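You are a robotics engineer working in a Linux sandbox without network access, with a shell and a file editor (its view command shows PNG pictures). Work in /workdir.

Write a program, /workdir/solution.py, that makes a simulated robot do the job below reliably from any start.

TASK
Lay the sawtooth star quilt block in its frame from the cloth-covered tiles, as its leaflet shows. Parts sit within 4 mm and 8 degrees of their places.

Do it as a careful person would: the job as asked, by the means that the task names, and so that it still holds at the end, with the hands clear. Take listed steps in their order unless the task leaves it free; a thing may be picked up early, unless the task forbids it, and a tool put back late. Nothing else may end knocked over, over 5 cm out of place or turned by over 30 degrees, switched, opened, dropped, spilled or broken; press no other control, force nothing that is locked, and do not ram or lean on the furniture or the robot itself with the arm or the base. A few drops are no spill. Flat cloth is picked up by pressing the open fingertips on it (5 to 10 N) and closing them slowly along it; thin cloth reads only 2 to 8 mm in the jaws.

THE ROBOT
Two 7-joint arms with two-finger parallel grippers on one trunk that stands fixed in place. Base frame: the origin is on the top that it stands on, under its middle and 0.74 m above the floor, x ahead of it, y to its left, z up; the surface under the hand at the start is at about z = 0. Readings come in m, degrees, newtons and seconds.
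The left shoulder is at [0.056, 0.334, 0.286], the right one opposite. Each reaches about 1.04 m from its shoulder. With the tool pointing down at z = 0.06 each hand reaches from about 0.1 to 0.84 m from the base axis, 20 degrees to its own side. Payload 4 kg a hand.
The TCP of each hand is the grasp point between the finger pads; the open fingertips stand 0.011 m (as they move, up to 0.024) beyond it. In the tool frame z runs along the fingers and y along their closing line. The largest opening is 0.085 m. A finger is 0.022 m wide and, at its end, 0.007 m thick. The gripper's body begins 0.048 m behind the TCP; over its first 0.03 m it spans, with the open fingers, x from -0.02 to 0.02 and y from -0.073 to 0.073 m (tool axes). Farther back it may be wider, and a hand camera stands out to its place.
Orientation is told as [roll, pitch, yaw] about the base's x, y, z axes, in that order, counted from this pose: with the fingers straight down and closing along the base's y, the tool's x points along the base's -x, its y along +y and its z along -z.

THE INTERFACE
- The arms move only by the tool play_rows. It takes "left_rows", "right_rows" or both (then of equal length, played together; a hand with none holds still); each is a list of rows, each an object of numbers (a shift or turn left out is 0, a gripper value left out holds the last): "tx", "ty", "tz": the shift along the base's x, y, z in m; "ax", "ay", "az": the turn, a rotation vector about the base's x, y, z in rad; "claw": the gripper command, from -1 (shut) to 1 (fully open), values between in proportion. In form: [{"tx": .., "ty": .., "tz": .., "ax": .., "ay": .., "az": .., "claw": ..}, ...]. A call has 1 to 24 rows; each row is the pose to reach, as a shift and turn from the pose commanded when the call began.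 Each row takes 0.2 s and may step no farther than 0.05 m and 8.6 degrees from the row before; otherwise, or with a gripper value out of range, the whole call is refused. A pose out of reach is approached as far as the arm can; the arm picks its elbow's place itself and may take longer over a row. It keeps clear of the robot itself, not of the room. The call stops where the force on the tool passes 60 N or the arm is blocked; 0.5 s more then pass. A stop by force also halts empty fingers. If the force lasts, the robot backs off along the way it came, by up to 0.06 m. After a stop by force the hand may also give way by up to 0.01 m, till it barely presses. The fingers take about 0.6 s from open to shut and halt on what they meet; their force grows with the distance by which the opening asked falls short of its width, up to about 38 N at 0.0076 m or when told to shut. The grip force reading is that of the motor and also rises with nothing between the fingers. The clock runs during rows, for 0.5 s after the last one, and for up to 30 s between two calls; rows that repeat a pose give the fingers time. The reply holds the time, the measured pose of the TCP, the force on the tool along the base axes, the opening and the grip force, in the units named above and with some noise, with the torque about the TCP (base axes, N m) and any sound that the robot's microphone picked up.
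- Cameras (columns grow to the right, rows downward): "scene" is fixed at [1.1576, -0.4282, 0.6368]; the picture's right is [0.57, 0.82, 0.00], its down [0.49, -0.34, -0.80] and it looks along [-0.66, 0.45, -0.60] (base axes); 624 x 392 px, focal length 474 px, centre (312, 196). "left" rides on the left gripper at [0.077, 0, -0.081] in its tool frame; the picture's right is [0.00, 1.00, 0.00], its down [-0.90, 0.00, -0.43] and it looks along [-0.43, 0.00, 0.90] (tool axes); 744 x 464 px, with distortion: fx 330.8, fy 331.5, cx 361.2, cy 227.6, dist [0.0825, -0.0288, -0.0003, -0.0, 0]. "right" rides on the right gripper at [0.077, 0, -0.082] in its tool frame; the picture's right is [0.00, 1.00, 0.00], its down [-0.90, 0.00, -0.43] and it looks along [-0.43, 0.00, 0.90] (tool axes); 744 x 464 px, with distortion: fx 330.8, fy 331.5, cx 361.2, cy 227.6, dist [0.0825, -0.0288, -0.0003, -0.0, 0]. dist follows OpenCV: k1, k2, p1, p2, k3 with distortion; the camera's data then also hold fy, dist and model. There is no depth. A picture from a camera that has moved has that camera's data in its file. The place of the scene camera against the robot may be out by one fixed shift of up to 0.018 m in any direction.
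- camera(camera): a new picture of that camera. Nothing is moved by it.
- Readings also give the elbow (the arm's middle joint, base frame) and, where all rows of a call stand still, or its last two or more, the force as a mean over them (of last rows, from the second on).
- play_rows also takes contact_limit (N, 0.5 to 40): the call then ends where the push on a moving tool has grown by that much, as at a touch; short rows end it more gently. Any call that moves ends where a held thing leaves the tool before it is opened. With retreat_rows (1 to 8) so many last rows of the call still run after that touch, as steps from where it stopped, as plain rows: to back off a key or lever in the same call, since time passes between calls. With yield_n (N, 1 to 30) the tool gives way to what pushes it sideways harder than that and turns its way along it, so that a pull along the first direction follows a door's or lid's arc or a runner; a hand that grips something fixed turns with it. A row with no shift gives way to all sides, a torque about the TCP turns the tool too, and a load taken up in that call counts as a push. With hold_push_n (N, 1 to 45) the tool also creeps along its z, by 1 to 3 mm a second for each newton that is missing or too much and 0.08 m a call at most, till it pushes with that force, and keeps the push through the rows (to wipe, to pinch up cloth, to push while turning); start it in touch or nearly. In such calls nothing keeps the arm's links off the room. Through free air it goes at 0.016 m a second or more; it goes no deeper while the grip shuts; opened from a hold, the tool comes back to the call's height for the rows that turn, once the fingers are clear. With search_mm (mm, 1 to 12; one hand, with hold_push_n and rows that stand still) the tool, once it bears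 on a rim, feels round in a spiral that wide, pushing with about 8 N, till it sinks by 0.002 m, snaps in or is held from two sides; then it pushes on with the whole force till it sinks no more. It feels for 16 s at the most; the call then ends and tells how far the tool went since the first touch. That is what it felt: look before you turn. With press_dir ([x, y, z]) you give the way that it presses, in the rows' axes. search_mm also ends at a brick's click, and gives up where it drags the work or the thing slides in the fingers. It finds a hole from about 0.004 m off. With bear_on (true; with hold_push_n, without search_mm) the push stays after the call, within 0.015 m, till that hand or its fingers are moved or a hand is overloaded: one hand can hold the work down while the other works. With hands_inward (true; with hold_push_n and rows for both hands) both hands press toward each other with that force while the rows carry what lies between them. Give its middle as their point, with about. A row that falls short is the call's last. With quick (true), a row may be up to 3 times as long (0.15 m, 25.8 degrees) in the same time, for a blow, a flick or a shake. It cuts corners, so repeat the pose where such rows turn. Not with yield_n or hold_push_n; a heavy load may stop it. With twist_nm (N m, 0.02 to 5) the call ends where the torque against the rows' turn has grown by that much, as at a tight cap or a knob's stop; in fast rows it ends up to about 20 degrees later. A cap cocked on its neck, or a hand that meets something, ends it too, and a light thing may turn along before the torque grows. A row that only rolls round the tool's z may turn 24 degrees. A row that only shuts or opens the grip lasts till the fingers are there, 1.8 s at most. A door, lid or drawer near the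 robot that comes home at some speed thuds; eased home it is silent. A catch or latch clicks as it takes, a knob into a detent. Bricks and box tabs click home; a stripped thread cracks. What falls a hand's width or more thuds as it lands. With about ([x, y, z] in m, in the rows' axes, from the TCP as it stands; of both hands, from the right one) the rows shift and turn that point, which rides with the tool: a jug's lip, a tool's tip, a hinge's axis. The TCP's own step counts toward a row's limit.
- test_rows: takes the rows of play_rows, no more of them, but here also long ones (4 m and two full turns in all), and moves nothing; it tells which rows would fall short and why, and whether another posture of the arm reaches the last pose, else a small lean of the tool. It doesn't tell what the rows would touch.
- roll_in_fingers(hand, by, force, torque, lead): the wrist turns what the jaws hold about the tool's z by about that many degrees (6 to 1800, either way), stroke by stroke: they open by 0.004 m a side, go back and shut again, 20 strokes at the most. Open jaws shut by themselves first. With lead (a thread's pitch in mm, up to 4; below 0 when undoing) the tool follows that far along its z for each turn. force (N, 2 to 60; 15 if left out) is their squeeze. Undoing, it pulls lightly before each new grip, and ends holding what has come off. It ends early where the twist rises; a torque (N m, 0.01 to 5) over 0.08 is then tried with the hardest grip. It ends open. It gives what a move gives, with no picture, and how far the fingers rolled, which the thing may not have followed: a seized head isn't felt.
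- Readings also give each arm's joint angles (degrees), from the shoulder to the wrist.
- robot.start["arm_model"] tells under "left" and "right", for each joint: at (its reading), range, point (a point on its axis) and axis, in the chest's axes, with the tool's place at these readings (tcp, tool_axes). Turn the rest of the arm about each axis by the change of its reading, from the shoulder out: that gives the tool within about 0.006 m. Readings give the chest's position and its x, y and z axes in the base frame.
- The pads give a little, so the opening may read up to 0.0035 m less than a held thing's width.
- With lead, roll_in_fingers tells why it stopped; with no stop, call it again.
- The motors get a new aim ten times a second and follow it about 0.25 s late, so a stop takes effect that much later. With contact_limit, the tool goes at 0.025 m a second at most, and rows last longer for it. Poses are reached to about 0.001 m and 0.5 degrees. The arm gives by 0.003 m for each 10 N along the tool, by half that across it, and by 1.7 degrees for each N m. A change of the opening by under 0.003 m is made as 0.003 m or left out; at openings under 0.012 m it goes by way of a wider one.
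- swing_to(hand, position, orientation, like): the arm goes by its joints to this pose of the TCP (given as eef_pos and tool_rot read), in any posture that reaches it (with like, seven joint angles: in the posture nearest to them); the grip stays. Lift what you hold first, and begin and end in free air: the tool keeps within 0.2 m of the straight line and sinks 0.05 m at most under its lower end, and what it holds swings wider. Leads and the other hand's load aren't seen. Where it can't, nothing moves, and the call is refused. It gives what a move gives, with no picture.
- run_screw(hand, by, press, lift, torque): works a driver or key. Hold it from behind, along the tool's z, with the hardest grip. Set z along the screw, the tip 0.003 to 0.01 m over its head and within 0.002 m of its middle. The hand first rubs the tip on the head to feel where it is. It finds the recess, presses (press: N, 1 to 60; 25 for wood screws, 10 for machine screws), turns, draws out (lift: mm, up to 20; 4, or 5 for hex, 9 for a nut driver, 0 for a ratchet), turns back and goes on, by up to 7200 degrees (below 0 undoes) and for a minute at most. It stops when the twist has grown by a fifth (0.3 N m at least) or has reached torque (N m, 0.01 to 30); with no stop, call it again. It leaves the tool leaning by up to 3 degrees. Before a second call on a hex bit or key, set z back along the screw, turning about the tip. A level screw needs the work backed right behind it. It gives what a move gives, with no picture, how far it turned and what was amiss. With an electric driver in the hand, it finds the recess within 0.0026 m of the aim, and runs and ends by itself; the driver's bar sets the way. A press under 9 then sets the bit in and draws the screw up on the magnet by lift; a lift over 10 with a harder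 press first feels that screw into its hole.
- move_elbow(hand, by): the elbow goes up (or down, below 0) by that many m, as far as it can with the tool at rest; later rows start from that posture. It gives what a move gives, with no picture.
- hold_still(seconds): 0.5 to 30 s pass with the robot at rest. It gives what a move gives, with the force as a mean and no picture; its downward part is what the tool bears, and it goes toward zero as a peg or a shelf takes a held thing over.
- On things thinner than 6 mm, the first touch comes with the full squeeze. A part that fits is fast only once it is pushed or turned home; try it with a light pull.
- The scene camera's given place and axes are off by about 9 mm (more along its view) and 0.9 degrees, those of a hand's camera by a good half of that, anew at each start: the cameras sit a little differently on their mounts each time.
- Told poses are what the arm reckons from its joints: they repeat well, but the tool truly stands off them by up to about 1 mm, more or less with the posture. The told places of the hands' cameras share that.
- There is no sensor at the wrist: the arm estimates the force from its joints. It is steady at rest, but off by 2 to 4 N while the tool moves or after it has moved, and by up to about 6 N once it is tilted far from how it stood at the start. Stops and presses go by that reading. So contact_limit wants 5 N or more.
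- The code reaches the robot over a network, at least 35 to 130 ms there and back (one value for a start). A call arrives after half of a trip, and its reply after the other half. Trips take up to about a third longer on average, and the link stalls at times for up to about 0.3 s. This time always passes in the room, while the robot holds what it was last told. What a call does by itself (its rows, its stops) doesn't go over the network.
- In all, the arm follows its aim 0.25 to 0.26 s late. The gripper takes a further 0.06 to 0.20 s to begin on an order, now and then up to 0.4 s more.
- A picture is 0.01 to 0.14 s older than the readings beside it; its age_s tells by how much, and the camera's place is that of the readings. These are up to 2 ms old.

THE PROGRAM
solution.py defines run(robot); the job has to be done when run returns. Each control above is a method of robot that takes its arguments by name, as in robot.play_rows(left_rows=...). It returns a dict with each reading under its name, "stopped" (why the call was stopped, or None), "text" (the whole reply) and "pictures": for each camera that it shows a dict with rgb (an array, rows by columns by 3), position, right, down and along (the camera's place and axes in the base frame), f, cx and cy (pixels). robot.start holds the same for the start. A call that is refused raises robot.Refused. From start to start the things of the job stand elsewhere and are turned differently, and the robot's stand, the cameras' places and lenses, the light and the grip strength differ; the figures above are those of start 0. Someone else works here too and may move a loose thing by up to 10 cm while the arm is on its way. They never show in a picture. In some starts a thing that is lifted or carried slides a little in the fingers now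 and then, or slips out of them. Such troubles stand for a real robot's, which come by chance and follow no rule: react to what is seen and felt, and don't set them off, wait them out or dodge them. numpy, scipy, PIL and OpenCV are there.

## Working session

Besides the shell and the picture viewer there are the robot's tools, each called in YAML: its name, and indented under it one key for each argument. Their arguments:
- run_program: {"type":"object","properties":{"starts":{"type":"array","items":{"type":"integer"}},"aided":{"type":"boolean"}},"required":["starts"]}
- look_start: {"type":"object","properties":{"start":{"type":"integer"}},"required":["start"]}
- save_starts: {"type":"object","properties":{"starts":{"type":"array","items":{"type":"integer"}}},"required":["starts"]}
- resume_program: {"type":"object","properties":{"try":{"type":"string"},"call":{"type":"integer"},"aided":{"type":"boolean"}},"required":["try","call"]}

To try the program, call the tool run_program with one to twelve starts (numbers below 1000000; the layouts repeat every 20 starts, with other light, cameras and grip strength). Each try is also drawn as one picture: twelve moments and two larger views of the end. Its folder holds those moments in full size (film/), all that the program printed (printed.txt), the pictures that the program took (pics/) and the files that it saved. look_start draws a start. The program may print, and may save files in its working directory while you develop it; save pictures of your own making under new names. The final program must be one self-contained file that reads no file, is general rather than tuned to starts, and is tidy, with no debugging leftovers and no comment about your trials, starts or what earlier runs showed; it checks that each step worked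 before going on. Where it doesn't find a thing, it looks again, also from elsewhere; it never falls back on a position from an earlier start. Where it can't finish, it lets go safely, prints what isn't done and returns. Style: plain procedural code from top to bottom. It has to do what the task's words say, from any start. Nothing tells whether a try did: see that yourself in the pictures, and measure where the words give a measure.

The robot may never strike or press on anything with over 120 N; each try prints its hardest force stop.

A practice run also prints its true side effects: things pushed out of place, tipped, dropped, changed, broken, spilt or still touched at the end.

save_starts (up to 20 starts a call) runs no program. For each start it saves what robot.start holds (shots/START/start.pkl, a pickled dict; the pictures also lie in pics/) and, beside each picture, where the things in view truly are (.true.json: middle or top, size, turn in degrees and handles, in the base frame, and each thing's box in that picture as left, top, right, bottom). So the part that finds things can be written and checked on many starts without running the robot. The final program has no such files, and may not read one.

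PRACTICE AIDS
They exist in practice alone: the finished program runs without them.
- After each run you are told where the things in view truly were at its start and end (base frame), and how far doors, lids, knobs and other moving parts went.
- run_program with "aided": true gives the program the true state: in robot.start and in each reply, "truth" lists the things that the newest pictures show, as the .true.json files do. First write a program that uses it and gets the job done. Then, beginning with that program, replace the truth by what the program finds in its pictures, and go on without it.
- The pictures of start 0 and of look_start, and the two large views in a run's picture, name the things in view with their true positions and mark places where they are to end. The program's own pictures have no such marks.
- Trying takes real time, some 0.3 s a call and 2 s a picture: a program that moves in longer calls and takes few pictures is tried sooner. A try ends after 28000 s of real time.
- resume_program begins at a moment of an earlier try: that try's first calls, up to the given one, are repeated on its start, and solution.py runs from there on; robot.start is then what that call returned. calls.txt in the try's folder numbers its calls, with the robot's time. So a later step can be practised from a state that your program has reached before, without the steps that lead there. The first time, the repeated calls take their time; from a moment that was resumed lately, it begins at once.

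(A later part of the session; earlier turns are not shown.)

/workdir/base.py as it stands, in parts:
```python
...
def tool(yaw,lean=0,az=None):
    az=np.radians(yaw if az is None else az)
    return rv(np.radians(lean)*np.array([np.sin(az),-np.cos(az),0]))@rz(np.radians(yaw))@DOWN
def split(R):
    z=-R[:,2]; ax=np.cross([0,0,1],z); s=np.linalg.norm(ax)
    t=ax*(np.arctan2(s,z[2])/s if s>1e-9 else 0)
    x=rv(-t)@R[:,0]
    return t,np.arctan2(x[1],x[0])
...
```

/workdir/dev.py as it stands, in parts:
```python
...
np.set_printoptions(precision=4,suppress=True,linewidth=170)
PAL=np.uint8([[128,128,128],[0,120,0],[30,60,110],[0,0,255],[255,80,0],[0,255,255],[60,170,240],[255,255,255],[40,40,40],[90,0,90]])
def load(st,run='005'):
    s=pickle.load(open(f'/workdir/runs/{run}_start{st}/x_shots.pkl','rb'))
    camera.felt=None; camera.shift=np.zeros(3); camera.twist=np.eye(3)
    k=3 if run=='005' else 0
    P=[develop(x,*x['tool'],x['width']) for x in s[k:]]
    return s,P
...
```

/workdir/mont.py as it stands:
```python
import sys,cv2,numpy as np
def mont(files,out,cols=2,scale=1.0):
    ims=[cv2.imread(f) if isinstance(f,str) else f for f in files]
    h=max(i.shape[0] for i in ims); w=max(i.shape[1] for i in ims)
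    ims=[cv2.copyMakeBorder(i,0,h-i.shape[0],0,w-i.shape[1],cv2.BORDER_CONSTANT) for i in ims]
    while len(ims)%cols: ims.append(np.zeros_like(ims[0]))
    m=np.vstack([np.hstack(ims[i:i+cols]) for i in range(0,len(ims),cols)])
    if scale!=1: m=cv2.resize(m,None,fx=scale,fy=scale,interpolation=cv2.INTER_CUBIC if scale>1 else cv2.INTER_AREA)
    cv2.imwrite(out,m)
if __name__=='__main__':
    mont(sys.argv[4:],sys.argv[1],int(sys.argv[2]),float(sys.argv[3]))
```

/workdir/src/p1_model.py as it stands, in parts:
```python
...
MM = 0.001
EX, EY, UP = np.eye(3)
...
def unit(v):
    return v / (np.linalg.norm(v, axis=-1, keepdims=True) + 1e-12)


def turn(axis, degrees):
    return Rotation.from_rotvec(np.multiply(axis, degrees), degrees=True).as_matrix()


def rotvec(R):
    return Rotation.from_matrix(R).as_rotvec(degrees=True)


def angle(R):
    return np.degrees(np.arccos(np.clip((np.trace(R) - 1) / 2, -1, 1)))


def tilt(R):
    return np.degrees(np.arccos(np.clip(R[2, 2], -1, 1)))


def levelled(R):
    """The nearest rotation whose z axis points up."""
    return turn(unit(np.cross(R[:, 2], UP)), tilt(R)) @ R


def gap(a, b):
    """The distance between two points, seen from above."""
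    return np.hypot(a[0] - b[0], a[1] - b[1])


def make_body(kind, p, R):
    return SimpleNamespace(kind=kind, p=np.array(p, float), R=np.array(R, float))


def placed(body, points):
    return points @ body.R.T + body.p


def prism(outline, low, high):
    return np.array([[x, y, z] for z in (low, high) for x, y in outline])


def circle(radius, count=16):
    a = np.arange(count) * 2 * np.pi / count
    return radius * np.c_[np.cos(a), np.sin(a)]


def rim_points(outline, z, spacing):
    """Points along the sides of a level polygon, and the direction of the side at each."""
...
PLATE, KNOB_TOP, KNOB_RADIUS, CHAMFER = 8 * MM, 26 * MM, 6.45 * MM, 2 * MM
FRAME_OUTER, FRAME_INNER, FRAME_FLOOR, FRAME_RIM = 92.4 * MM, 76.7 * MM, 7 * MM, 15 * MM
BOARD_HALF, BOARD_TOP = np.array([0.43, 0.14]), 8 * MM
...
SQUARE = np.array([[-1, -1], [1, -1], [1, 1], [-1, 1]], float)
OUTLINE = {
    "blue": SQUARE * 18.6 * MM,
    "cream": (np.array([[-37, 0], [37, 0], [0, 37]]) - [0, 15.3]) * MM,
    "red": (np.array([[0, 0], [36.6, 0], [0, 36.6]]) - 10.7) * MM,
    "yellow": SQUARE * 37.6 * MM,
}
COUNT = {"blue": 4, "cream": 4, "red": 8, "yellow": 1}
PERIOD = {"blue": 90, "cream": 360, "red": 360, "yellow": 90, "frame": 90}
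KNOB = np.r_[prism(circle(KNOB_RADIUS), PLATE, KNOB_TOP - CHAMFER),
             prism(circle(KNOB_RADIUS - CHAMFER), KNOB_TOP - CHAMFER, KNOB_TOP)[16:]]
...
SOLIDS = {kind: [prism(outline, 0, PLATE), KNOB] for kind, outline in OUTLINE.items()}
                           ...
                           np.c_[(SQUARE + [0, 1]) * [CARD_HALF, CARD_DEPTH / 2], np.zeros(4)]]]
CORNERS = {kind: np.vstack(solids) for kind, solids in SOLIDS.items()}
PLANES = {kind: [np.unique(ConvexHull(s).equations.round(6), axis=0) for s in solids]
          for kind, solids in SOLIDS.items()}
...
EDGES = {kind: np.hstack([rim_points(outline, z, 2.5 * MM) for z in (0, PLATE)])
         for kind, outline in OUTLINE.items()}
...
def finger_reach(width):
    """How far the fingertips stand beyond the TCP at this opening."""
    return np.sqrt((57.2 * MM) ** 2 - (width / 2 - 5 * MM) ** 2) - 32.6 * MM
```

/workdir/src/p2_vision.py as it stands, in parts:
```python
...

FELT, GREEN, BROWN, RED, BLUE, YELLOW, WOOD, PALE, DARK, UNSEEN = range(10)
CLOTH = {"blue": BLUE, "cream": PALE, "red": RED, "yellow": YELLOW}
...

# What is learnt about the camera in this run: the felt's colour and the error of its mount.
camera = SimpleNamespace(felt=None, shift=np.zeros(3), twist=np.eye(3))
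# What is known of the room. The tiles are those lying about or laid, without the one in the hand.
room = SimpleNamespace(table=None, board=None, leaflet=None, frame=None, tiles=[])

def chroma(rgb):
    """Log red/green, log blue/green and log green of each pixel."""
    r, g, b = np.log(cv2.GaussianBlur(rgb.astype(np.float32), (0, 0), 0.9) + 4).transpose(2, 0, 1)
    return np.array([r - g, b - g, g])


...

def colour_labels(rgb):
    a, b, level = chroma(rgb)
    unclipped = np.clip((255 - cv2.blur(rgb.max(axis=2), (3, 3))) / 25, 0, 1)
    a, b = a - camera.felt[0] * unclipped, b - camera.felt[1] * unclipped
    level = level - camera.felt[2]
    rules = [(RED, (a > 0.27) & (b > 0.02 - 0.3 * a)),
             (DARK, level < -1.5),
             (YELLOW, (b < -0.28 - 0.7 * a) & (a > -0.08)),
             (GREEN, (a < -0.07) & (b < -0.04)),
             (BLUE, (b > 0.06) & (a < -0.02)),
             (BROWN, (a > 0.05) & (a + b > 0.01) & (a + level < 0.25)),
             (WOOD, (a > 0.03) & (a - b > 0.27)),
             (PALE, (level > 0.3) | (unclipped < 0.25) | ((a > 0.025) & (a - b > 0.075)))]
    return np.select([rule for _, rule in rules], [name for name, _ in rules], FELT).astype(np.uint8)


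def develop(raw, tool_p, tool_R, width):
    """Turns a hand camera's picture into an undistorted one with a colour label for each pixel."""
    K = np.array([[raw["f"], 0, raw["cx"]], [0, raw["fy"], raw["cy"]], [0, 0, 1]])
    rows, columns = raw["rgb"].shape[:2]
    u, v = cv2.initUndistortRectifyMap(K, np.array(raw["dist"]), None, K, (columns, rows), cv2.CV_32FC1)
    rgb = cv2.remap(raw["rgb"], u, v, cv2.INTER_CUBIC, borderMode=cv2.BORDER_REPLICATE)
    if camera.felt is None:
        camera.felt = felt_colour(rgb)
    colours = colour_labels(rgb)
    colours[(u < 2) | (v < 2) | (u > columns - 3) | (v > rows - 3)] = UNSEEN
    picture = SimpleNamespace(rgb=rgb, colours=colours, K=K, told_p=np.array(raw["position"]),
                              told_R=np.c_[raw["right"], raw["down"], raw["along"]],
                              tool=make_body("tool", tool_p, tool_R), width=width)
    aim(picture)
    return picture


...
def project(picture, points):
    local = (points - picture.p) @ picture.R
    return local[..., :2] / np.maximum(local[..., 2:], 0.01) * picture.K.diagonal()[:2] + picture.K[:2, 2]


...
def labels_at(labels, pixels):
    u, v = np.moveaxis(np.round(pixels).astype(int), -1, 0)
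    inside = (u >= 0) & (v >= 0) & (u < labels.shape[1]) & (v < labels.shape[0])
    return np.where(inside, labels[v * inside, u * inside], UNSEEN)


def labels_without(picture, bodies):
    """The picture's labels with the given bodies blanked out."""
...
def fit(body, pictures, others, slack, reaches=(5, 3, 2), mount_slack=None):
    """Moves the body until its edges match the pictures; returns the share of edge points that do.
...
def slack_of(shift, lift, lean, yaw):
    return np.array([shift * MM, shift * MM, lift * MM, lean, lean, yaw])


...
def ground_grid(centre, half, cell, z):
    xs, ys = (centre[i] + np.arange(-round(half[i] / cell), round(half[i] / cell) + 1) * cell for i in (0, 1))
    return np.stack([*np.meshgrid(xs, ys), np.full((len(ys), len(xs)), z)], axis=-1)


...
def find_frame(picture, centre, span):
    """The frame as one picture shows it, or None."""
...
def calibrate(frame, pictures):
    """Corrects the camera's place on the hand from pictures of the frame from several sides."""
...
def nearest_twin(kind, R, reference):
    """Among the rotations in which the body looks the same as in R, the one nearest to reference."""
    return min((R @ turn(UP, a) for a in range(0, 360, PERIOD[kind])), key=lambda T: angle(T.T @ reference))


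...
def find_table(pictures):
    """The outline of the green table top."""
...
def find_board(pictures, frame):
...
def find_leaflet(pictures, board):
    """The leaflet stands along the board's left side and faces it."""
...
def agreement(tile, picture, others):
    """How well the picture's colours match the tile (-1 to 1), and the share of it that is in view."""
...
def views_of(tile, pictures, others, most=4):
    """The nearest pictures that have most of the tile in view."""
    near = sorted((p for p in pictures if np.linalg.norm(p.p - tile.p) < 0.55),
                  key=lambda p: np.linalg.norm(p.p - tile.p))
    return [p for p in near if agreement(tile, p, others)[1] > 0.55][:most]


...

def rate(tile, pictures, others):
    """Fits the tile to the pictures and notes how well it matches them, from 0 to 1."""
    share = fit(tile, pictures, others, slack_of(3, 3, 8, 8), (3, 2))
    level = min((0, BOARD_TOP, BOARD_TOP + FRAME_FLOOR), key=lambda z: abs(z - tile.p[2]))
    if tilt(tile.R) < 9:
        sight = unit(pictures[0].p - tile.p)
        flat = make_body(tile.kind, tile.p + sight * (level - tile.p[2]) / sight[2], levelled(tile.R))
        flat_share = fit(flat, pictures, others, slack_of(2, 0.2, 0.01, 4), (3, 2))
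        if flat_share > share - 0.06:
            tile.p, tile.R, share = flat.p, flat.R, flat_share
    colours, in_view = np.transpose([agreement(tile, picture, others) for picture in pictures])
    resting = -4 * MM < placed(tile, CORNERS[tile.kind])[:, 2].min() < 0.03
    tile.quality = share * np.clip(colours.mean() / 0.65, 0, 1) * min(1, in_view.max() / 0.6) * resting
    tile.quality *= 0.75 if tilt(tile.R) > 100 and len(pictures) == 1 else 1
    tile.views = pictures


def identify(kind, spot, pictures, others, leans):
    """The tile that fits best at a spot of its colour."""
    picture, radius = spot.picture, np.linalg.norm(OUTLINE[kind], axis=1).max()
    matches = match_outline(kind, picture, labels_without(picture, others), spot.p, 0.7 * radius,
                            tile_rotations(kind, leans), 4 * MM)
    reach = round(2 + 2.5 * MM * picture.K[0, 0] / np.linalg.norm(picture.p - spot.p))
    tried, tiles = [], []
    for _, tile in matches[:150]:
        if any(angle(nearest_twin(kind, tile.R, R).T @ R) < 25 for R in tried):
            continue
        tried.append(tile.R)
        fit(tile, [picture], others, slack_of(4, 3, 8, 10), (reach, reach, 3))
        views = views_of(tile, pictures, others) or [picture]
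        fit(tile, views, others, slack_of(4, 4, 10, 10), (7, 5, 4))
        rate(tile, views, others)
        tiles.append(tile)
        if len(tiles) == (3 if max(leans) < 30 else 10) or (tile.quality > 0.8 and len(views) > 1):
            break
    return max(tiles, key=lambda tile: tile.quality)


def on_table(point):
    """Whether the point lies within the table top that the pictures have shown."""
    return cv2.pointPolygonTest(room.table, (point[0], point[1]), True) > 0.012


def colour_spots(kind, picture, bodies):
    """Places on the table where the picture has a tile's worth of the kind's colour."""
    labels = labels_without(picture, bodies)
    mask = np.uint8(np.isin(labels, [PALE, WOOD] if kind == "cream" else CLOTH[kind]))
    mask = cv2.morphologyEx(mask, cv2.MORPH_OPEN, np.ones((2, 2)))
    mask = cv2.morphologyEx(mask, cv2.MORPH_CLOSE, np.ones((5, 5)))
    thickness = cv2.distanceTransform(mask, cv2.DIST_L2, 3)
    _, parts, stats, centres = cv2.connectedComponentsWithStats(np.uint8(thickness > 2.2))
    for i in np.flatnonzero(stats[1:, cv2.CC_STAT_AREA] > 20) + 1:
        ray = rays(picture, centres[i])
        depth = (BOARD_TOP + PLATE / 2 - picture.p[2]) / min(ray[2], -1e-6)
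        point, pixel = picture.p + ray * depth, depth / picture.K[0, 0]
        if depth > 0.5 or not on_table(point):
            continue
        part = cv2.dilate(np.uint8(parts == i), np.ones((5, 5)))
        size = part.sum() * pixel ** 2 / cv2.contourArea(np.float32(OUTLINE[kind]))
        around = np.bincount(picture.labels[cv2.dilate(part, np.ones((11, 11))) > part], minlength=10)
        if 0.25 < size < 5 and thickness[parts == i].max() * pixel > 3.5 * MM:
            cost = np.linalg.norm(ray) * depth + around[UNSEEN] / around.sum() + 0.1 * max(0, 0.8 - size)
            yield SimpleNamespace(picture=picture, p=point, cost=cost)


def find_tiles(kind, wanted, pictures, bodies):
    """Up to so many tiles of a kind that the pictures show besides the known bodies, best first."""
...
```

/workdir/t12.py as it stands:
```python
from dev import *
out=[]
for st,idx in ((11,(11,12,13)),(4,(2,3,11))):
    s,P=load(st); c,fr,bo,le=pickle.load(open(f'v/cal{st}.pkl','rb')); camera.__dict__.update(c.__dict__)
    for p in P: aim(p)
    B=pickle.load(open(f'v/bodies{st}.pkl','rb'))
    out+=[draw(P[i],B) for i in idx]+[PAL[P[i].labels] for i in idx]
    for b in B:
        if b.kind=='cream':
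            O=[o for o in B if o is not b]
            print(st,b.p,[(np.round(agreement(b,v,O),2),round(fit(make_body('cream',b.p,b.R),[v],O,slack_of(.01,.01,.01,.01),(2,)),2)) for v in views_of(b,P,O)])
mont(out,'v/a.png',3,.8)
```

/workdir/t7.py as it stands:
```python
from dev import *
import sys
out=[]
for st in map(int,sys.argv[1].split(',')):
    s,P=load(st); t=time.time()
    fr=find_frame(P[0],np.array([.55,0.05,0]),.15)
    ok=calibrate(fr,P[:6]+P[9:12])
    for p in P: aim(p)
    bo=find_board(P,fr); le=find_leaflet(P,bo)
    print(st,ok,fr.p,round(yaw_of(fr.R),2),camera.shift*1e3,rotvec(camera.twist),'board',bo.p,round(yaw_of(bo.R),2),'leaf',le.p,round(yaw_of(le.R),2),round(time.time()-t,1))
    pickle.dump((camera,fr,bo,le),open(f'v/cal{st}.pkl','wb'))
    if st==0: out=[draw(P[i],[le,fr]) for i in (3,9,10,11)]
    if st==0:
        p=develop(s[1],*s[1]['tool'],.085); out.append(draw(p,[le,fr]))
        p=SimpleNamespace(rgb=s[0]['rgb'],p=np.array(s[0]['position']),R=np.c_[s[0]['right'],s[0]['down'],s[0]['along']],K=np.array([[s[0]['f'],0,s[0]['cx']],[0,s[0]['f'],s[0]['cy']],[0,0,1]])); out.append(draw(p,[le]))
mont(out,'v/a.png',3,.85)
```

```bash
cd /workdir && python - <<'E'
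s=open('src/p2_vision.py').read()
a=s.index('FELT, GREEN, BROWN'); b=s.index('# What is learnt')
s=s[:a]+'''FELT, LIGHT, GREEN, BROWN, RED, BLUE, YELLOW, WOOD, PALE, DARK, UNSEEN = range(11)
CLOTH = {"blue": [BLUE], "cream": [PALE, WOOD], "red": [RED], "yellow": [YELLOW]}

# How much each colour speaks for a surface.
LIKENESS = {
    #                    felt light green brown red  blue yellow wood pale dark unseen
    "blue":   np.float32([-.6, -.2, -1., -1., -1., 1.0, -1., -.6, 0.5, 0.1, 0]),
    "cream":  np.float32([-.8, 0.2, -1., 0.3, -.5, -.7, -1., 0.7, 1.0, 0.0, 0]),
    "red":    np.float32([-1., -1., -1., -.3, 1.0, -1., -1., -.7, -.8, 0.1, 0]),
    "yellow": np.float32([-1., -.7, -1., -.3, -1., -1., 1.0, 0.3, 0.2, 0.1, 0]),
    "knob":   np.float32([-1., -.4, -1., 0.1, -.7, -1., 0.0, 1.3, 0.4, 0.0, 0]),
    "frame":  np.float32([-1., -1., -1., 1.0, 0.0, 0.0, 0.0, 0.0, 0.0, 0.3, 0]),
    "board":  np.float32([1.0, 1.0, -1., 0.0, 0.0, 0.0, 0.0, 0.0, 0.0, 0.0, 0]),
    "paper":  np.float32([0.6, 0.8, -1., 1.0, 0.6, 0.6, 0.6, 1.0, 1.0, 0.3, 0]),
    "table":  np.float32([0.0, 0.0, 1.0, -.5, 0.0, 0.0, 0.0, -.5, -1., 0.0, 0]),
}

'''+s[b:]
a=s.index('def colour_labels'); b=s.index('def develop')
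s=s[:a]+'''def colour_labels(rgb):
    """Names each pixel's colour, judged against the felt's."""
    raw_a, raw_b, level = chroma(rgb)
    a, b = raw_a - camera.felt[0], raw_b - camera.felt[1]
    grey = level[(np.abs(a) < 0.025) & (np.abs(b) < 0.03) & (np.abs(level - camera.felt[2]) < 0.4)]
    felt = np.clip(np.percentile(grey, 70) if grey.size > 8000 else camera.felt[2], camera.felt[2] - 0.12, camera.felt[2] + 0.12)
    white = max(np.log(240), np.percentile(level, 99.95))
    pale = level - felt > min(0.3, 0.68 * (white - felt))
    # What is burnt out has lost the light's colour cast.
    burnt = np.clip((level - white + 0.14) / 0.07, 0, 1) * pale
    a, b, level = a + camera.felt[0] * burnt, b + camera.felt[1] * burnt, level - felt
    rules = [(RED, (a > 0.27) & (b > 0.02 - 0.3 * a)),
             (DARK, level < -1.5),
             (YELLOW, (b < -0.28 - 0.7 * a) & (a > -0.08)),
             (GREEN, (a < -0.07) & (b < -0.04)),
             (BLUE, (b > 0.06) & (a < -0.02) & (raw_b > np.where(level > 0.05, 0.02, -0.1))),
             (BROWN, (a > 0.05) & (a + b > 0.01) & (a + level < 0.25)),
             (WOOD, (a > 0.03) & (a - b > 0.27)),
             (PALE, pale | ((a > 0.025) & (a - b > 0.08))),
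             (LIGHT, level > 0.07)]
    return np.select([rule for _, rule in rules], [name for name, _ in rules], FELT).astype(np.uint8)


'''+s[b:]
s=s.replace('np.isin(labels, [PALE, WOOD] if kind == "cream" else CLOTH[kind])','np.isin(labels, CLOTH[kind])')
s=s.replace('''    mask = cv2.morphologyEx(mask, cv2.MORPH_CLOSE, np.ones((5, 5)))''','''    mask = cv2.morphologyEx(mask, cv2.MORPH_CLOSE, np.ones((7, 7)))''')
s=s.replace('''        around = np.bincount(picture.labels[cv2.dilate(part, np.ones((11, 11))) > part], minlength=10)
''','''        cut_off = np.mean(picture.labels[cv2.dilate(part, np.ones((11, 11))) > part] == UNSEEN)
''').replace("around[UNSEEN] / around.sum()","cut_off")
open('src/p2_vision.py','w').write(s)
s=open('dev.py').read()
s=s.replace("[[128,128,128],","[[128,128,128],[170,170,170],")
open('dev.py','w').write(s)
E
python t7.py 0,2,4,11,12,18 | cut -c1-200; timeout 500 python t9.py 0,2,4,11,12,18; sed -i 's/out+=\[draw(P\[i\],B) for i in idx\]+/out+=/' t12.py; python t12.py
```

```text
0 True [0.5397 0.0354 0.008 ] -0.09 [-1.8712  1.3992 12.6839] [0.1632 0.1842 0.2913] board [0.5403 0.0348 0.    ] 0.0 leaf [0.5404 0.2084 0.    ] -0.01 1.9
2 True [0.5513 0.0753 0.008 ] 11.09 [ 1.913  -2.3562 -2.2376] [-0.1847 -0.1689 -0.0548] board [0.5407 0.0359 0.    ] 0.0 leaf [0.5402 0.2083 0.    ] 0.11 2.0
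4 True [0.5398 0.0354 0.008 ] -0.08 [1.3893 0.3683 1.7733] [-0.1622 -0.7511 -0.1972] board [0.5398 0.0348 0.    ] -0.12 leaf [0.54   0.2085 0.    ] -0.03 1.9
11 True [0.4901 0.0343 0.008 ] -0.27 [-3.2274  3.4821 -0.6902] [ 0.207  -0.0738  0.2129] board [0.4931 0.0337 0.    ] -0.26 leaf [ 0.4902  0.2077 -0.    ] 0.01 2.0
12 True [0.5511 0.0341 0.008 ] 0.11 [1.5595 1.9431 0.604 ] [0.1557 0.2097 0.4316] board [0.5517 0.0347 0.    ] 0.24 leaf [0.5402 0.2078 0.    ] -0.01 2.0
18 True [0.533 0.032 0.008] -1.38 [ 0.5328 -2.9023  9.0439] [-0.4905  0.5682  0.0836] board [0.5336 0.032  0.    ] -1.38 leaf [0.5307 0.2081 0.    ] 0.65 2.0
[-0.04 -0.36] [1.13 0.41]
0 8.7 15 [0.978  0.0876 0.9227] [1.7632 0.8289 0.9681]
[-0.04 -0.36] [1.12 0.4 ]
   cream [0.8134 0.0498 0.0115] q 0.88 tilt 2 0 e [ 0.6 -0.1  3.4] 0.2 3
2 6.9 14 [0.7245 0.0902 0.93  ] [1.2319 0.5199 0.9871]
[-0.05 -0.36] [1.13 0.41]
4 3.6 15 [0.92   0.0952 0.9308] [1.4637 0.8827 0.9725]
[-0.1  -0.36] [1.08 0.41]
11 4.3 15 [0.5381 0.0916 0.9285] [1.2753 0.5602 0.9667]
[-0.04 -0.36] [1.12 0.4 ]
   red [0.1147 0.0783 0.006 ] q 0.77 tilt 19 23 e [ 0.7 -0.8 -0.3] -0.7 3
12 6.3 14 [0.6687 0.1225 0.9298] [1.2385 1.2378 0.9786]
[-0.04 -0.36] [1.12 0.41]
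   cream [0.89   0.0484 0.0104] q 0.94 tilt 0 0 e [-0.2 -0.8  2.4] -0.1 2
   cream [0.8567 0.1734 0.0081] q 0.98 tilt 12 12 e [-0.1 -0.8  2.6] 0.4 3
18 7.0 13 [0.6928 0.0837 0.9232] [1.1809 1.0865 0.967 ]
11 [0.7899 0.0299 0.0082] [(array([0.66, 1.  ]), np.float64(0.94)), (array([0.78, 1.  ]), np.float64(0.94)), (array([0.81, 0.83]), np.float64(0.91))]
11 [ 0.8105 -0.0714  0.0082] [(array([0.88, 1.  ]), np.float64(0.98)), (array([0.88, 1.  ]), np.float64(0.93)), (array([0.86, 1.  ]), np.float64(0.99))]
11 [0.8832 0.0573 0.0081] [(array([0.86, 1.  ]), np.float64(0.95)), (array([0.86, 1.  ]), np.float64(0.96))]
11 [0.8546 0.1435 0.0081] [(array([0.84, 0.99]), np.float64(0.98)), (array([0.99, 0.79]), np.float64(0.88)), (array([0.96, 1.  ]), np.float64(0.88))]
4 [ 0.7147 -0.0149  0.0083] [(array([0.71, 0.93]), np.float64(0.93)), (array([0.85, 0.95]), np.float64(0.87)), (array([0.84, 1.  ]), np.float64(0.92)), (array([0.86, 1.  ]), np.float64(0.92))]
4 [0.9327 0.0116 0.008 ] [(array([0.92, 1.  ]), np.float64(0.98)), (array([0.76, 1.  ]), np.float64(0.94))]
4 [0.8288 0.1408 0.0083] [(array([0.89, 0.97]), np.float64(0.92)), (array([0.65, 1.  ]), np.float64(0.96)), (array([0.87, 1.  ]), np.float64(0.96)), (array([0.82, 0.8 ]), np.float64(0.64))]
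4 [ 0.8625 -0.0965  0.008 ] [(array([0.83, 1.  ]), np.float64(0.97))]
```

View /workdir/v/a.png

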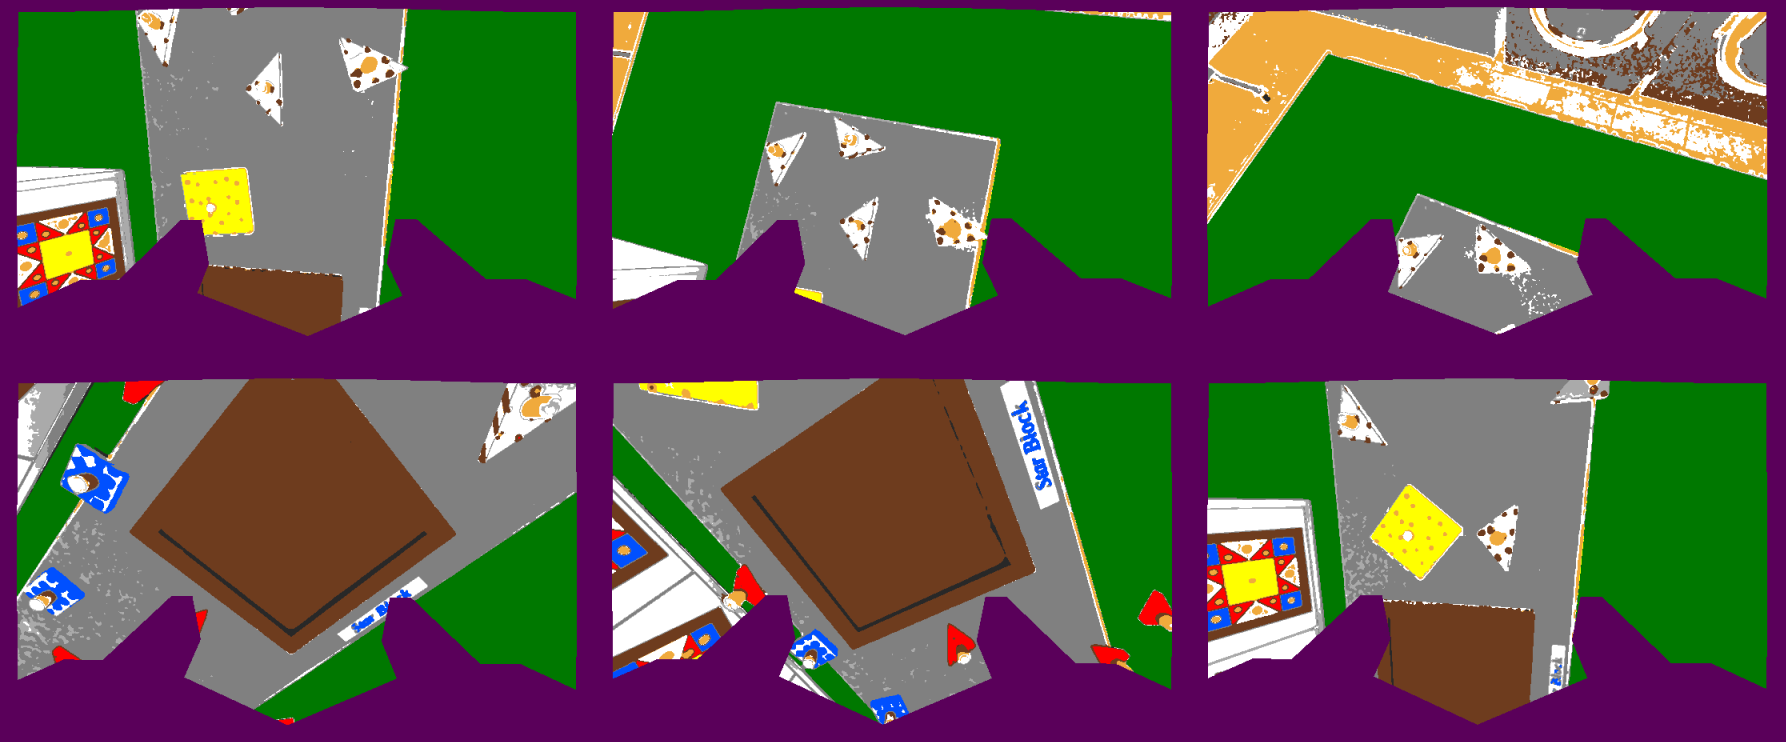

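```bash
cd /workdir && python - <<'E'
import pickle
s=pickle.load(open('shots/0/start.pkl','rb'))
print([k for k in s]); m=s['arm_model']['right']; print(m.keys() if isinstance(m,dict) else type(m)); 
print([j['range'] for j in (m['joints'] if 'joints' in m else [])])
import numpy as np
for i in range(20):
    s=pickle.load(open(f'shots/{i}/start.pkl','rb')); 
    if i%4==1: print(s['right_eef_pos'],s['left_eef_pos'],s['right_tool_rot'],s['right_joint angles'],s['chest position'])
E
grep -h -i "reach\|stop\|!!" runs/00[234]_start0/printed.txt | cut -c1-330 | sort -u | head -8; ls runs/005_start0/pics | head -4; head -5 runs/005_start0/calls.txt | cut -c1-200
```

```text
['stopped', 'text', 'time', 'left_eef_pos', 'left_tool_rot', 'left_contact_force', 'left_torque', 'left_width', 'left_gripper_force', 'left_joint angles', 'left_elbow', 'right_eef_pos', 'right_tool_rot', 'right_contact_force', 'right_torque', 'right_width', 'right_gripper_force', 'right_joint angles', 'right_elbow', 'chest position', 'chest axes', 'pictures', 'arm_model']
dict_keys(['at', 'range', 'point', 'axis', 'slides', 'tcp', 'tool_axes'])
[]
[0.4409, -0.1311, 0.3115] [0.483, 0.3233, 0.3325] [-0.1, 0.1, 0.1] [1.2, 21.1, -38.0, 84.4, 13.0, 79.1, 140.3] [-0.0002, -0.0, 0.2858]
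[0.4373, -0.1429, 0.3158] [0.5028, 0.3084, 0.3013] [0.0, 0.0, 0.1] [-0.6, 19.6, -37.8, 85.5, 12.1, 79.0, 142.1] [0.0002, -0.0001, 0.2856]
[0.4427, -0.124, 0.2582] [0.3964, 0.2337, 0.3382] [0.0, -0.1, 0.1] [2.7, 24.0, -37.0, 90.7, 15.1, 70.3, 137.7] [0.0001, 0.0, 0.2858]
[0.4375, -0.1417, 0.3174] [0.4166, 0.1954, 0.3074] [0.0, 0.0, 0.0] [-2.7, 20.5, -41.7, 84.9, 13.7, 79.8, 140.4] [0.0, -0.0001, 0.2859]
[0.452, -0.0835, 0.3259] [0.4584, 0.2914, 0.2763] [0.0, 0.0, 0.1] [18.3, 22.7, -21.2, 76.2, 8.1, 82.6, 141.0] [0.0001, -0.0, 0.2857]
   !! stopped in row 12 (right hand): the force on the tool changed by as much as was asked; the commanded pose now lies on the row's line, as far along as the tool got ["stopped in row 12 (right hand): the force on the tool changed by as much as was asked; the commanded pose now lies on the row's line, as far along as the tool 
   !! stopped in row 7 (right hand): the force on the tool changed by as much as was asked; the commanded pose now lies on the row's line, as far along as the tool got ["stopped in row 7 (right hand): the force on the tool changed by as much as was asked; the commanded pose now lies on the row's line, as far along as the tool go
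0.05 0.08 left left hand would fall short: row 2 (row 2: the arm would meet the robot's body; short by 0.021 m and 0.0 degrees; no clear posture reaches the last pose from here) ['stopped', 'text', 'left hand would fall short', 'truth', 'pictures']
0.05 0.08 right right hand would fall short: row 1, 2 (row 1: the arm would meet the robot's body; short by 0.088 m and 0.0 degrees; no clear posture reaches the last pose from here; it does with the tool turned by [-14.0, 6.0, 0.0] degrees about the base axes) ['stopped', 'text', 'right hand would fall short', 'truth', 'picture
0.08 0.178 left left hand would fall short: row 2 (row 2: joint 4 at its end (1 is at the shoulder); short by 0.117 m and 0.0 degrees; no clear posture reaches the last pose from here; it does with the tool turned by [15.0, 0.0, 0.0] degrees about the base axes) ['stopped', 'text', 'left hand would fall short', 'truth', 'picture
0.08 0.178 right every row is in reach ['stopped', 'text', 'every row is in reach', 'truth', 'pictures']
0.1 0 left left hand would fall short: row 2 (row 2: the arm would meet the robot's body; short by 0.019 m and 0.0 degrees; no clear posture reaches the last pose from here; it does with the tool turned by [-15.0, 0.0, 0.0] degrees about the base axes) ['stopped', 'text', 'left hand would fall short', 'truth', 'pictures']
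0.1 0 right right hand would fall short: row 1, 2 (row 1: the arm would meet the robot's body; short by 0.074 m and 0.0 degrees; no clear posture reaches the last pose from here) ['stopped', 'text', 'right hand would fall short', 'truth', 'pictures']
000_left.json
000_left.png
000_right.json
000_right.png
1 1.0 s play_rows
2 8.1 s swing_to
3 11.5 s play_rows
4 11.6 s camera
5 13.9 s play_rows
```

```bash
cd /workdir && python - <<'E'
import pickle
s=pickle.load(open('shots/0/start.pkl','rb')); print(s['arm_model']['right']['range'])
s=open('src/p1_model.py').read()
s=s.replace('''def prism(''','''def compose(outer, inner):
    """The body inner, given in the axes of outer, in the axes that outer is given in."""
    return make_body(inner.kind, placed(outer, inner.p), outer.R @ inner.R)


def relative(outer, body):
    return make_body(body.kind, (body.p - outer.p) @ outer.R, outer.R.T @ body.R)


def shifted(body, shift):
    return make_body(body.kind, body.p + shift, body.R)


def corners_of(body):
    return placed(body, CORNERS[body.kind])


def prism(''')
s=s.replace('''CORNERS = {kind''','''SOLIDS["board"] = [prism(SQUARE * BOARD_HALF, 0, BOARD_TOP)]
SOLIDS["post"] = [prism(circle(0.06), 0, 0.12), prism(circle(0.045), 0.12, 0.5)]
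CORNERS = {kind''')
s+='''

# Points that stand for each kind as an obstacle.
CLOUD = {kind: np.vstack([EDGES[kind][0], CORNERS[kind]] +
                         [rim_points(outline * scale, z, 4 * MM)[0] for z in (0, PLATE) for scale in (0.5, 0.75)])
         for kind, outline in OUTLINE.items()}
KNOB_CLOUD = np.vstack([prism(circle(KNOB_RADIUS), z * MM, (z + 3) * MM) for z in (11, 18)] + [KNOB])
CLOUD = {kind: np.r_[cloud, KNOB_CLOUD] for kind, cloud in CLOUD.items()}
CLOUD["frame"], CLOUD["leaflet"] = EDGES["frame"][0], EDGES["leaflet"][0]
CLOUD["board"] = rim_points(SQUARE * BOARD_HALF, BOARD_TOP, 5 * MM)[0]
CLOUD["post"] = np.vstack([prism(circle(0.06 if z < 0.12 else 0.045, 24), z, z + 0.01) for z in np.arange(0, 0.5, 0.02)])


def block_slots():
    """The places of the tiles in the frame's axes, in the leaflet's order.

    A slot's snug pose lies a little toward the frame's walls, which leaves room for later tiles.
    """
    cell = 38 * MM
    inradius = cell * (1 - np.sqrt(0.5))
    quarter = [("blue", -1.5 * cell, -1.5 * cell, 0, (-0.6, -0.6)),
               ("cream", 0, -2 * cell + np.sqrt(2) * inradius, 0, (0, -0.6)),
               ("red", inradius - cell, -inradius - cell, -90, (-0.5, -1.0)),
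               ("red", cell - inradius, -inradius - cell, 180, (0.5, -1.0))]
    slots = []
    for kind, x, y, yaw, nudge in quarter + [("yellow", 0, 0, 0, (0, 0))]:
        for side in (0,) if kind == "yellow" else (0, 90, 180, 270):
            slot = make_body(kind, turn(UP, side) @ [x, y, FRAME_FLOOR], turn(UP, side + yaw))
            slot.snug = shifted(slot, turn(UP, side) @ [*nudge, 0] * MM)
            slots.append(slot)
    return slots


SLOTS = block_slots()
'''
s=s.replace("np.vstack([EDGES[kind][0], CORNERS[kind]] +","np.vstack([EDGES[kind][0], SOLIDS[kind][0]] +")
open('src/p1_model.py','w').write(s)
s=open('src/p2_vision.py').read()
s=s.replace("placed(tile, CORNERS[tile.kind])","corners_of(tile)")
s=s.replace('''    tile.views = pictures
''','''    tile.views = pictures
''')
s=s.replace('''board=None, leaflet=None, frame=None, tiles=[])''','''board=None, leaflet=None, frame=None, tiles=[],
                       post=make_body("post", np.zeros(3), np.eye(3)))''')
open('src/p2_vision.py','w').write(s)
E
cat > src/p3_motion.py <<'E'


# ---------------------------------------------------------------- the arm

SHOULDER, UPPER_ARM, FOREARM, WRIST = np.array([0.06, -0.33, 0.2857]), 0.4208, 0.3143, 0.3095
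DOWN = np.diag([1.0, -1.0, -1.0])
OPEN = 0.085
CAMERA_PLACE = np.array([0.077, 0, -0.081])

# The right arm: its last readings, the pose of its TCP, and the tile it holds in the tool's axes.
arm = SimpleNamespace(robot=None, reading=None, tool=None, width=OPEN, held=None)


class Setback(Exception):
    """A step did not work; the program takes a new look and goes on from what it then sees."""


def pointing(yaw, lean=0, bearing=None):
    """A tool rotation: the camera's side faces yaw, and the fingers lean toward bearing."""
    axis = turn(UP, yaw if bearing is None else bearing) @ -EY
    return turn(axis, lean) @ turn(UP, yaw) @ DOWN


def tool_pose(p, R):
    return make_body("tool", p, R)


def lean_and_yaw(R):
    """Splits a tool rotation into the rotation vector of its lean and its yaw."""
    upright = levelled(R @ DOWN)
    return rotvec(R @ DOWN @ upright.T), np.degrees(np.arctan2(upright[1, 0], upright[0, 0]))


def joint_angles(pose):
    """The right arm's joint angles for a tool pose, with the elbow straight up."""
    d = pose.p - WRIST * pose.R[:, 2] - SHOULDER
    elbow = np.arccos(np.clip((d @ d - UPPER_ARM ** 2 - FOREARM ** 2) / (2 * UPPER_ARM * FOREARM), -1, 1))
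    swing = np.arctan2(d[1], d[0])
    pitch = np.arctan2(np.hypot(d[0], d[1]), d[2]) - np.arctan2(FOREARM * np.sin(elbow), UPPER_ARM + FOREARM * np.cos(elbow))
    M = Rotation.from_euler("ZY", [swing, pitch + elbow]).as_matrix().T @ pose.R * [-1, -1, 1]
    return np.degrees([swing, pitch, 0, elbow, -np.arctan2(M[1, 2], M[0, 2]),
                       np.arccos(np.clip(M[2, 2], -1, 1)), -np.arctan2(M[2, 1], -M[2, 0])])


def joint_room(pose):
    """How many degrees the joints are from their ends, or from a stretched elbow or wrist."""
    q = joint_angles(pose)
    return min(q[3] - 10, 144 - q[3], 128 - abs(q[4]), q[5] - 8, 115 - q[5], 160 - abs(q[6]))


def note(reply):
    R = Rotation.from_euler("xyz", reply["right_tool_rot"], degrees=True).as_matrix() * [-1, 1, -1]
    arm.reading, arm.tool, arm.width = reply, tool_pose(reply["right_eef_pos"], R), reply["right_width"]


def held_tile():
    return [] if arm.held is None else [compose(arm.tool, arm.held)]


def bodies_besides(*bodies):
    everything = [room.frame, room.leaflet] + room.tiles
    return [b for b in everything if b is not None and not any(b is other for other in bodies)]


def look():
    raw = arm.robot.camera(camera="right")["pictures"]["right"]
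    return develop(raw, arm.tool.p, arm.tool.R, arm.width)


# ---------------------------------------------------------------- keeping clear

def hand_boxes(width, held=None):
    """Boxes that hold the hand, as lower and upper corners in the tool's axes."""
    half, tip = width / 2 / MM, finger_reach(width) / MM
    boxes = MM * np.array([[[back, -side, low], [front, side, high]] for back, front, side, low, high in (
        (-11, 11, half + 7, tip - 38, tip),                     # pads
        (-7.5, 7.5, half + 13, tip - 38, tip - 5.5),            # their brackets
        (-9, 9, half + 21, tip - 45, tip - 24),
        (-21, 21, min(half + 36, 76), -48, tip - 38),           # links
        (-22, 22, min(half + 60, 77), -80, -44),
        (-54, 50, 48, -380, -76),                               # body and wrist
        (40, 100, 25, -110, -60),                               # camera
        (40, 98, 50, -180, -108))])
    if held is not None:
        boxes = np.r_[boxes, [[corners_of(held).min(axis=0), corners_of(held).max(axis=0)]]]
    return boxes


def obstacles(near, without=None):
    """What the hand must keep clear of around some points: a cloud of points and the large bodies."""
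    bodies = bodies_besides(without) + [b for b in (room.board, room.post) if b is not None]
    cloud = np.vstack([placed(body, CLOUD[body.kind]) for body in bodies])
    distance = np.linalg.norm(cloud[:, None, :2] - np.reshape(near, (-1, 3))[:, :2], axis=2).min(axis=1)
    return SimpleNamespace(cloud=cloud[distance < 0.16 + 2 * cloud[:, 2]],
                           large=[body for body in bodies if body.kind not in OUTLINE])


def clearance(pose, width, around, held=None):
    """The least distance from the hand to the obstacles and the table; below 0 they collide."""
    boxes = hand_boxes(width, held)
    local = (around.cloud - pose.p) @ pose.R
    local = local[np.abs(local[:, :2]).max(axis=1) < 0.13]
    beyond = np.maximum(boxes[:, :1] - local, local - boxes[:, 1:])
    least = (np.linalg.norm(np.maximum(beyond, 0), axis=2) + np.minimum(beyond.max(axis=2), 0)).min(initial=0.03)
    picks = np.array(np.meshgrid([0, 1], [0, 1], [0, 1])).reshape(3, 8).T
    points = boxes[:8, picks, [0, 1, 2]].reshape(-1, 3)
    points = placed(pose, points if held is None else np.r_[points, corners_of(held)])
    for body in around.large:
        own = (points - body.p) @ body.R
        least = min(least, *((own @ planes[:, :3].T + planes[:, 3]).max(axis=1).min() for planes in PLANES[body.kind]))
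    return min(least, points[:, 2].min())


def ground_height(p):
    on_board = np.all(np.abs((p - room.board.p) @ room.board.R)[:2] < BOARD_HALF)
    return BOARD_TOP if on_board else 0.0


# ---------------------------------------------------------------- moving

def line(start, goal, wrist=None, step=0.04):
    """Poses from start to goal, with the yaw going the way round that the last joint allows."""
    (lean0, yaw0), (lean1, yaw1) = lean_and_yaw(start.R), lean_and_yaw(goal.R)
    q0, q1 = joint_angles(start), joint_angles(goal)
    wanted = q1[6] + q1[0] - q0[0] - (q0[6] if wrist is None else wrist)
    yaw1 += 360 * np.round((wanted - yaw1 + yaw0) / 360)
    count = int(max(np.linalg.norm(goal.p - start.p) / step, (abs(yaw1 - yaw0) + np.linalg.norm(lean1 - lean0)) / 7.8)) + 1
    return [tool_pose(start.p + (goal.p - start.p) * f,
                      turn(lean0 + (lean1 - lean0) * f, 1) @ turn(UP, yaw0 + (yaw1 - yaw0) * f) @ DOWN)
            for f in np.arange(1, count + 1) / count]


def rows_for(poses, width=None):
    rows = [dict(zip(("tx", "ty", "tz", "ax", "ay", "az"),
                     map(float, np.r_[pose.p - arm.tool.p, np.radians(rotvec(pose.R @ arm.tool.R.T))])))
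            for pose in poses]
    return rows if width is None else [dict(row, claw=2 * width / OPEN - 1) for row in rows]


def follow(poses, width=None, touch=None):
    """Takes the tool through the poses. With touch (N) it stops at a contact and returns True."""
    limit = {} if touch is None else {"contact_limit": touch}
    for first in range(0, len(poses), 21):
        try:
            note(arm.robot.play_rows(right_rows=rows_for(poses[first:first + 21], width), **limit))
        except arm.robot.Refused as refusal:
            raise Setback(f"a move was refused: {refusal}")
        if arm.held is not None and arm.width < 4 * MM:
            raise Setback("the tile slipped out of the fingers")
        if arm.reading["stopped"]:
            if touch is None:
                raise Setback(arm.reading["stopped"])
            return True
        if np.linalg.norm(arm.tool.p - poses[first:first + 21][-1].p) > 8 * MM:
            raise Setback("the arm fell short")
    return False


def move(goal, width=None, touch=None):
    poses = line(arm.tool, goal, arm.reading["right_joint angles"][6], 0.04 if touch is None else 5 * MM)
    return follow(poses + [goal] * (touch is None), width, touch)


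def settle(goal, tolerance=0.35 * MM):
    """Moves to the goal and takes up what the arm's friction leaves over."""
    for _ in range(3):
        move(goal)
        if gap(arm.tool.p, goal.p) < tolerance and abs(arm.tool.p[2] - goal.p[2]) < 2 * tolerance:
            break


def set_fingers(width):
    follow([arm.tool] * 4, width)


def in_reach(poses):
    """Asks the robot whether it can pass through these poses from where it is."""
    chosen = poses[::-1][::len(poses) // 23 + 1][::-1]
    try:
        return "every row is in reach" in arm.robot.test_rows(right_rows=rows_for(chosen))["text"]
    except arm.robot.Refused:
        return False


def easy_pose(pose):
    """An upright pose in the open, as near as may be to the given one."""
    p = np.clip(pose.p, [0.3, -0.2, 0.14], [0.62, 0.02, 0.25])
    swing = np.degrees(np.arctan2(*(p - SHOULDER)[1::-1]))
    return tool_pose(p, pointing(swing + np.clip(joint_angles(pose)[6], -140, 140)))


def routes(goal, width):
    """Collision-free ways from the present pose to the goal, the shortest first."""
    start = arm.tool
    around = obstacles(np.linspace(start.p, goal.p, 6).tolist() + [easy_pose(start).p, easy_pose(goal).p])
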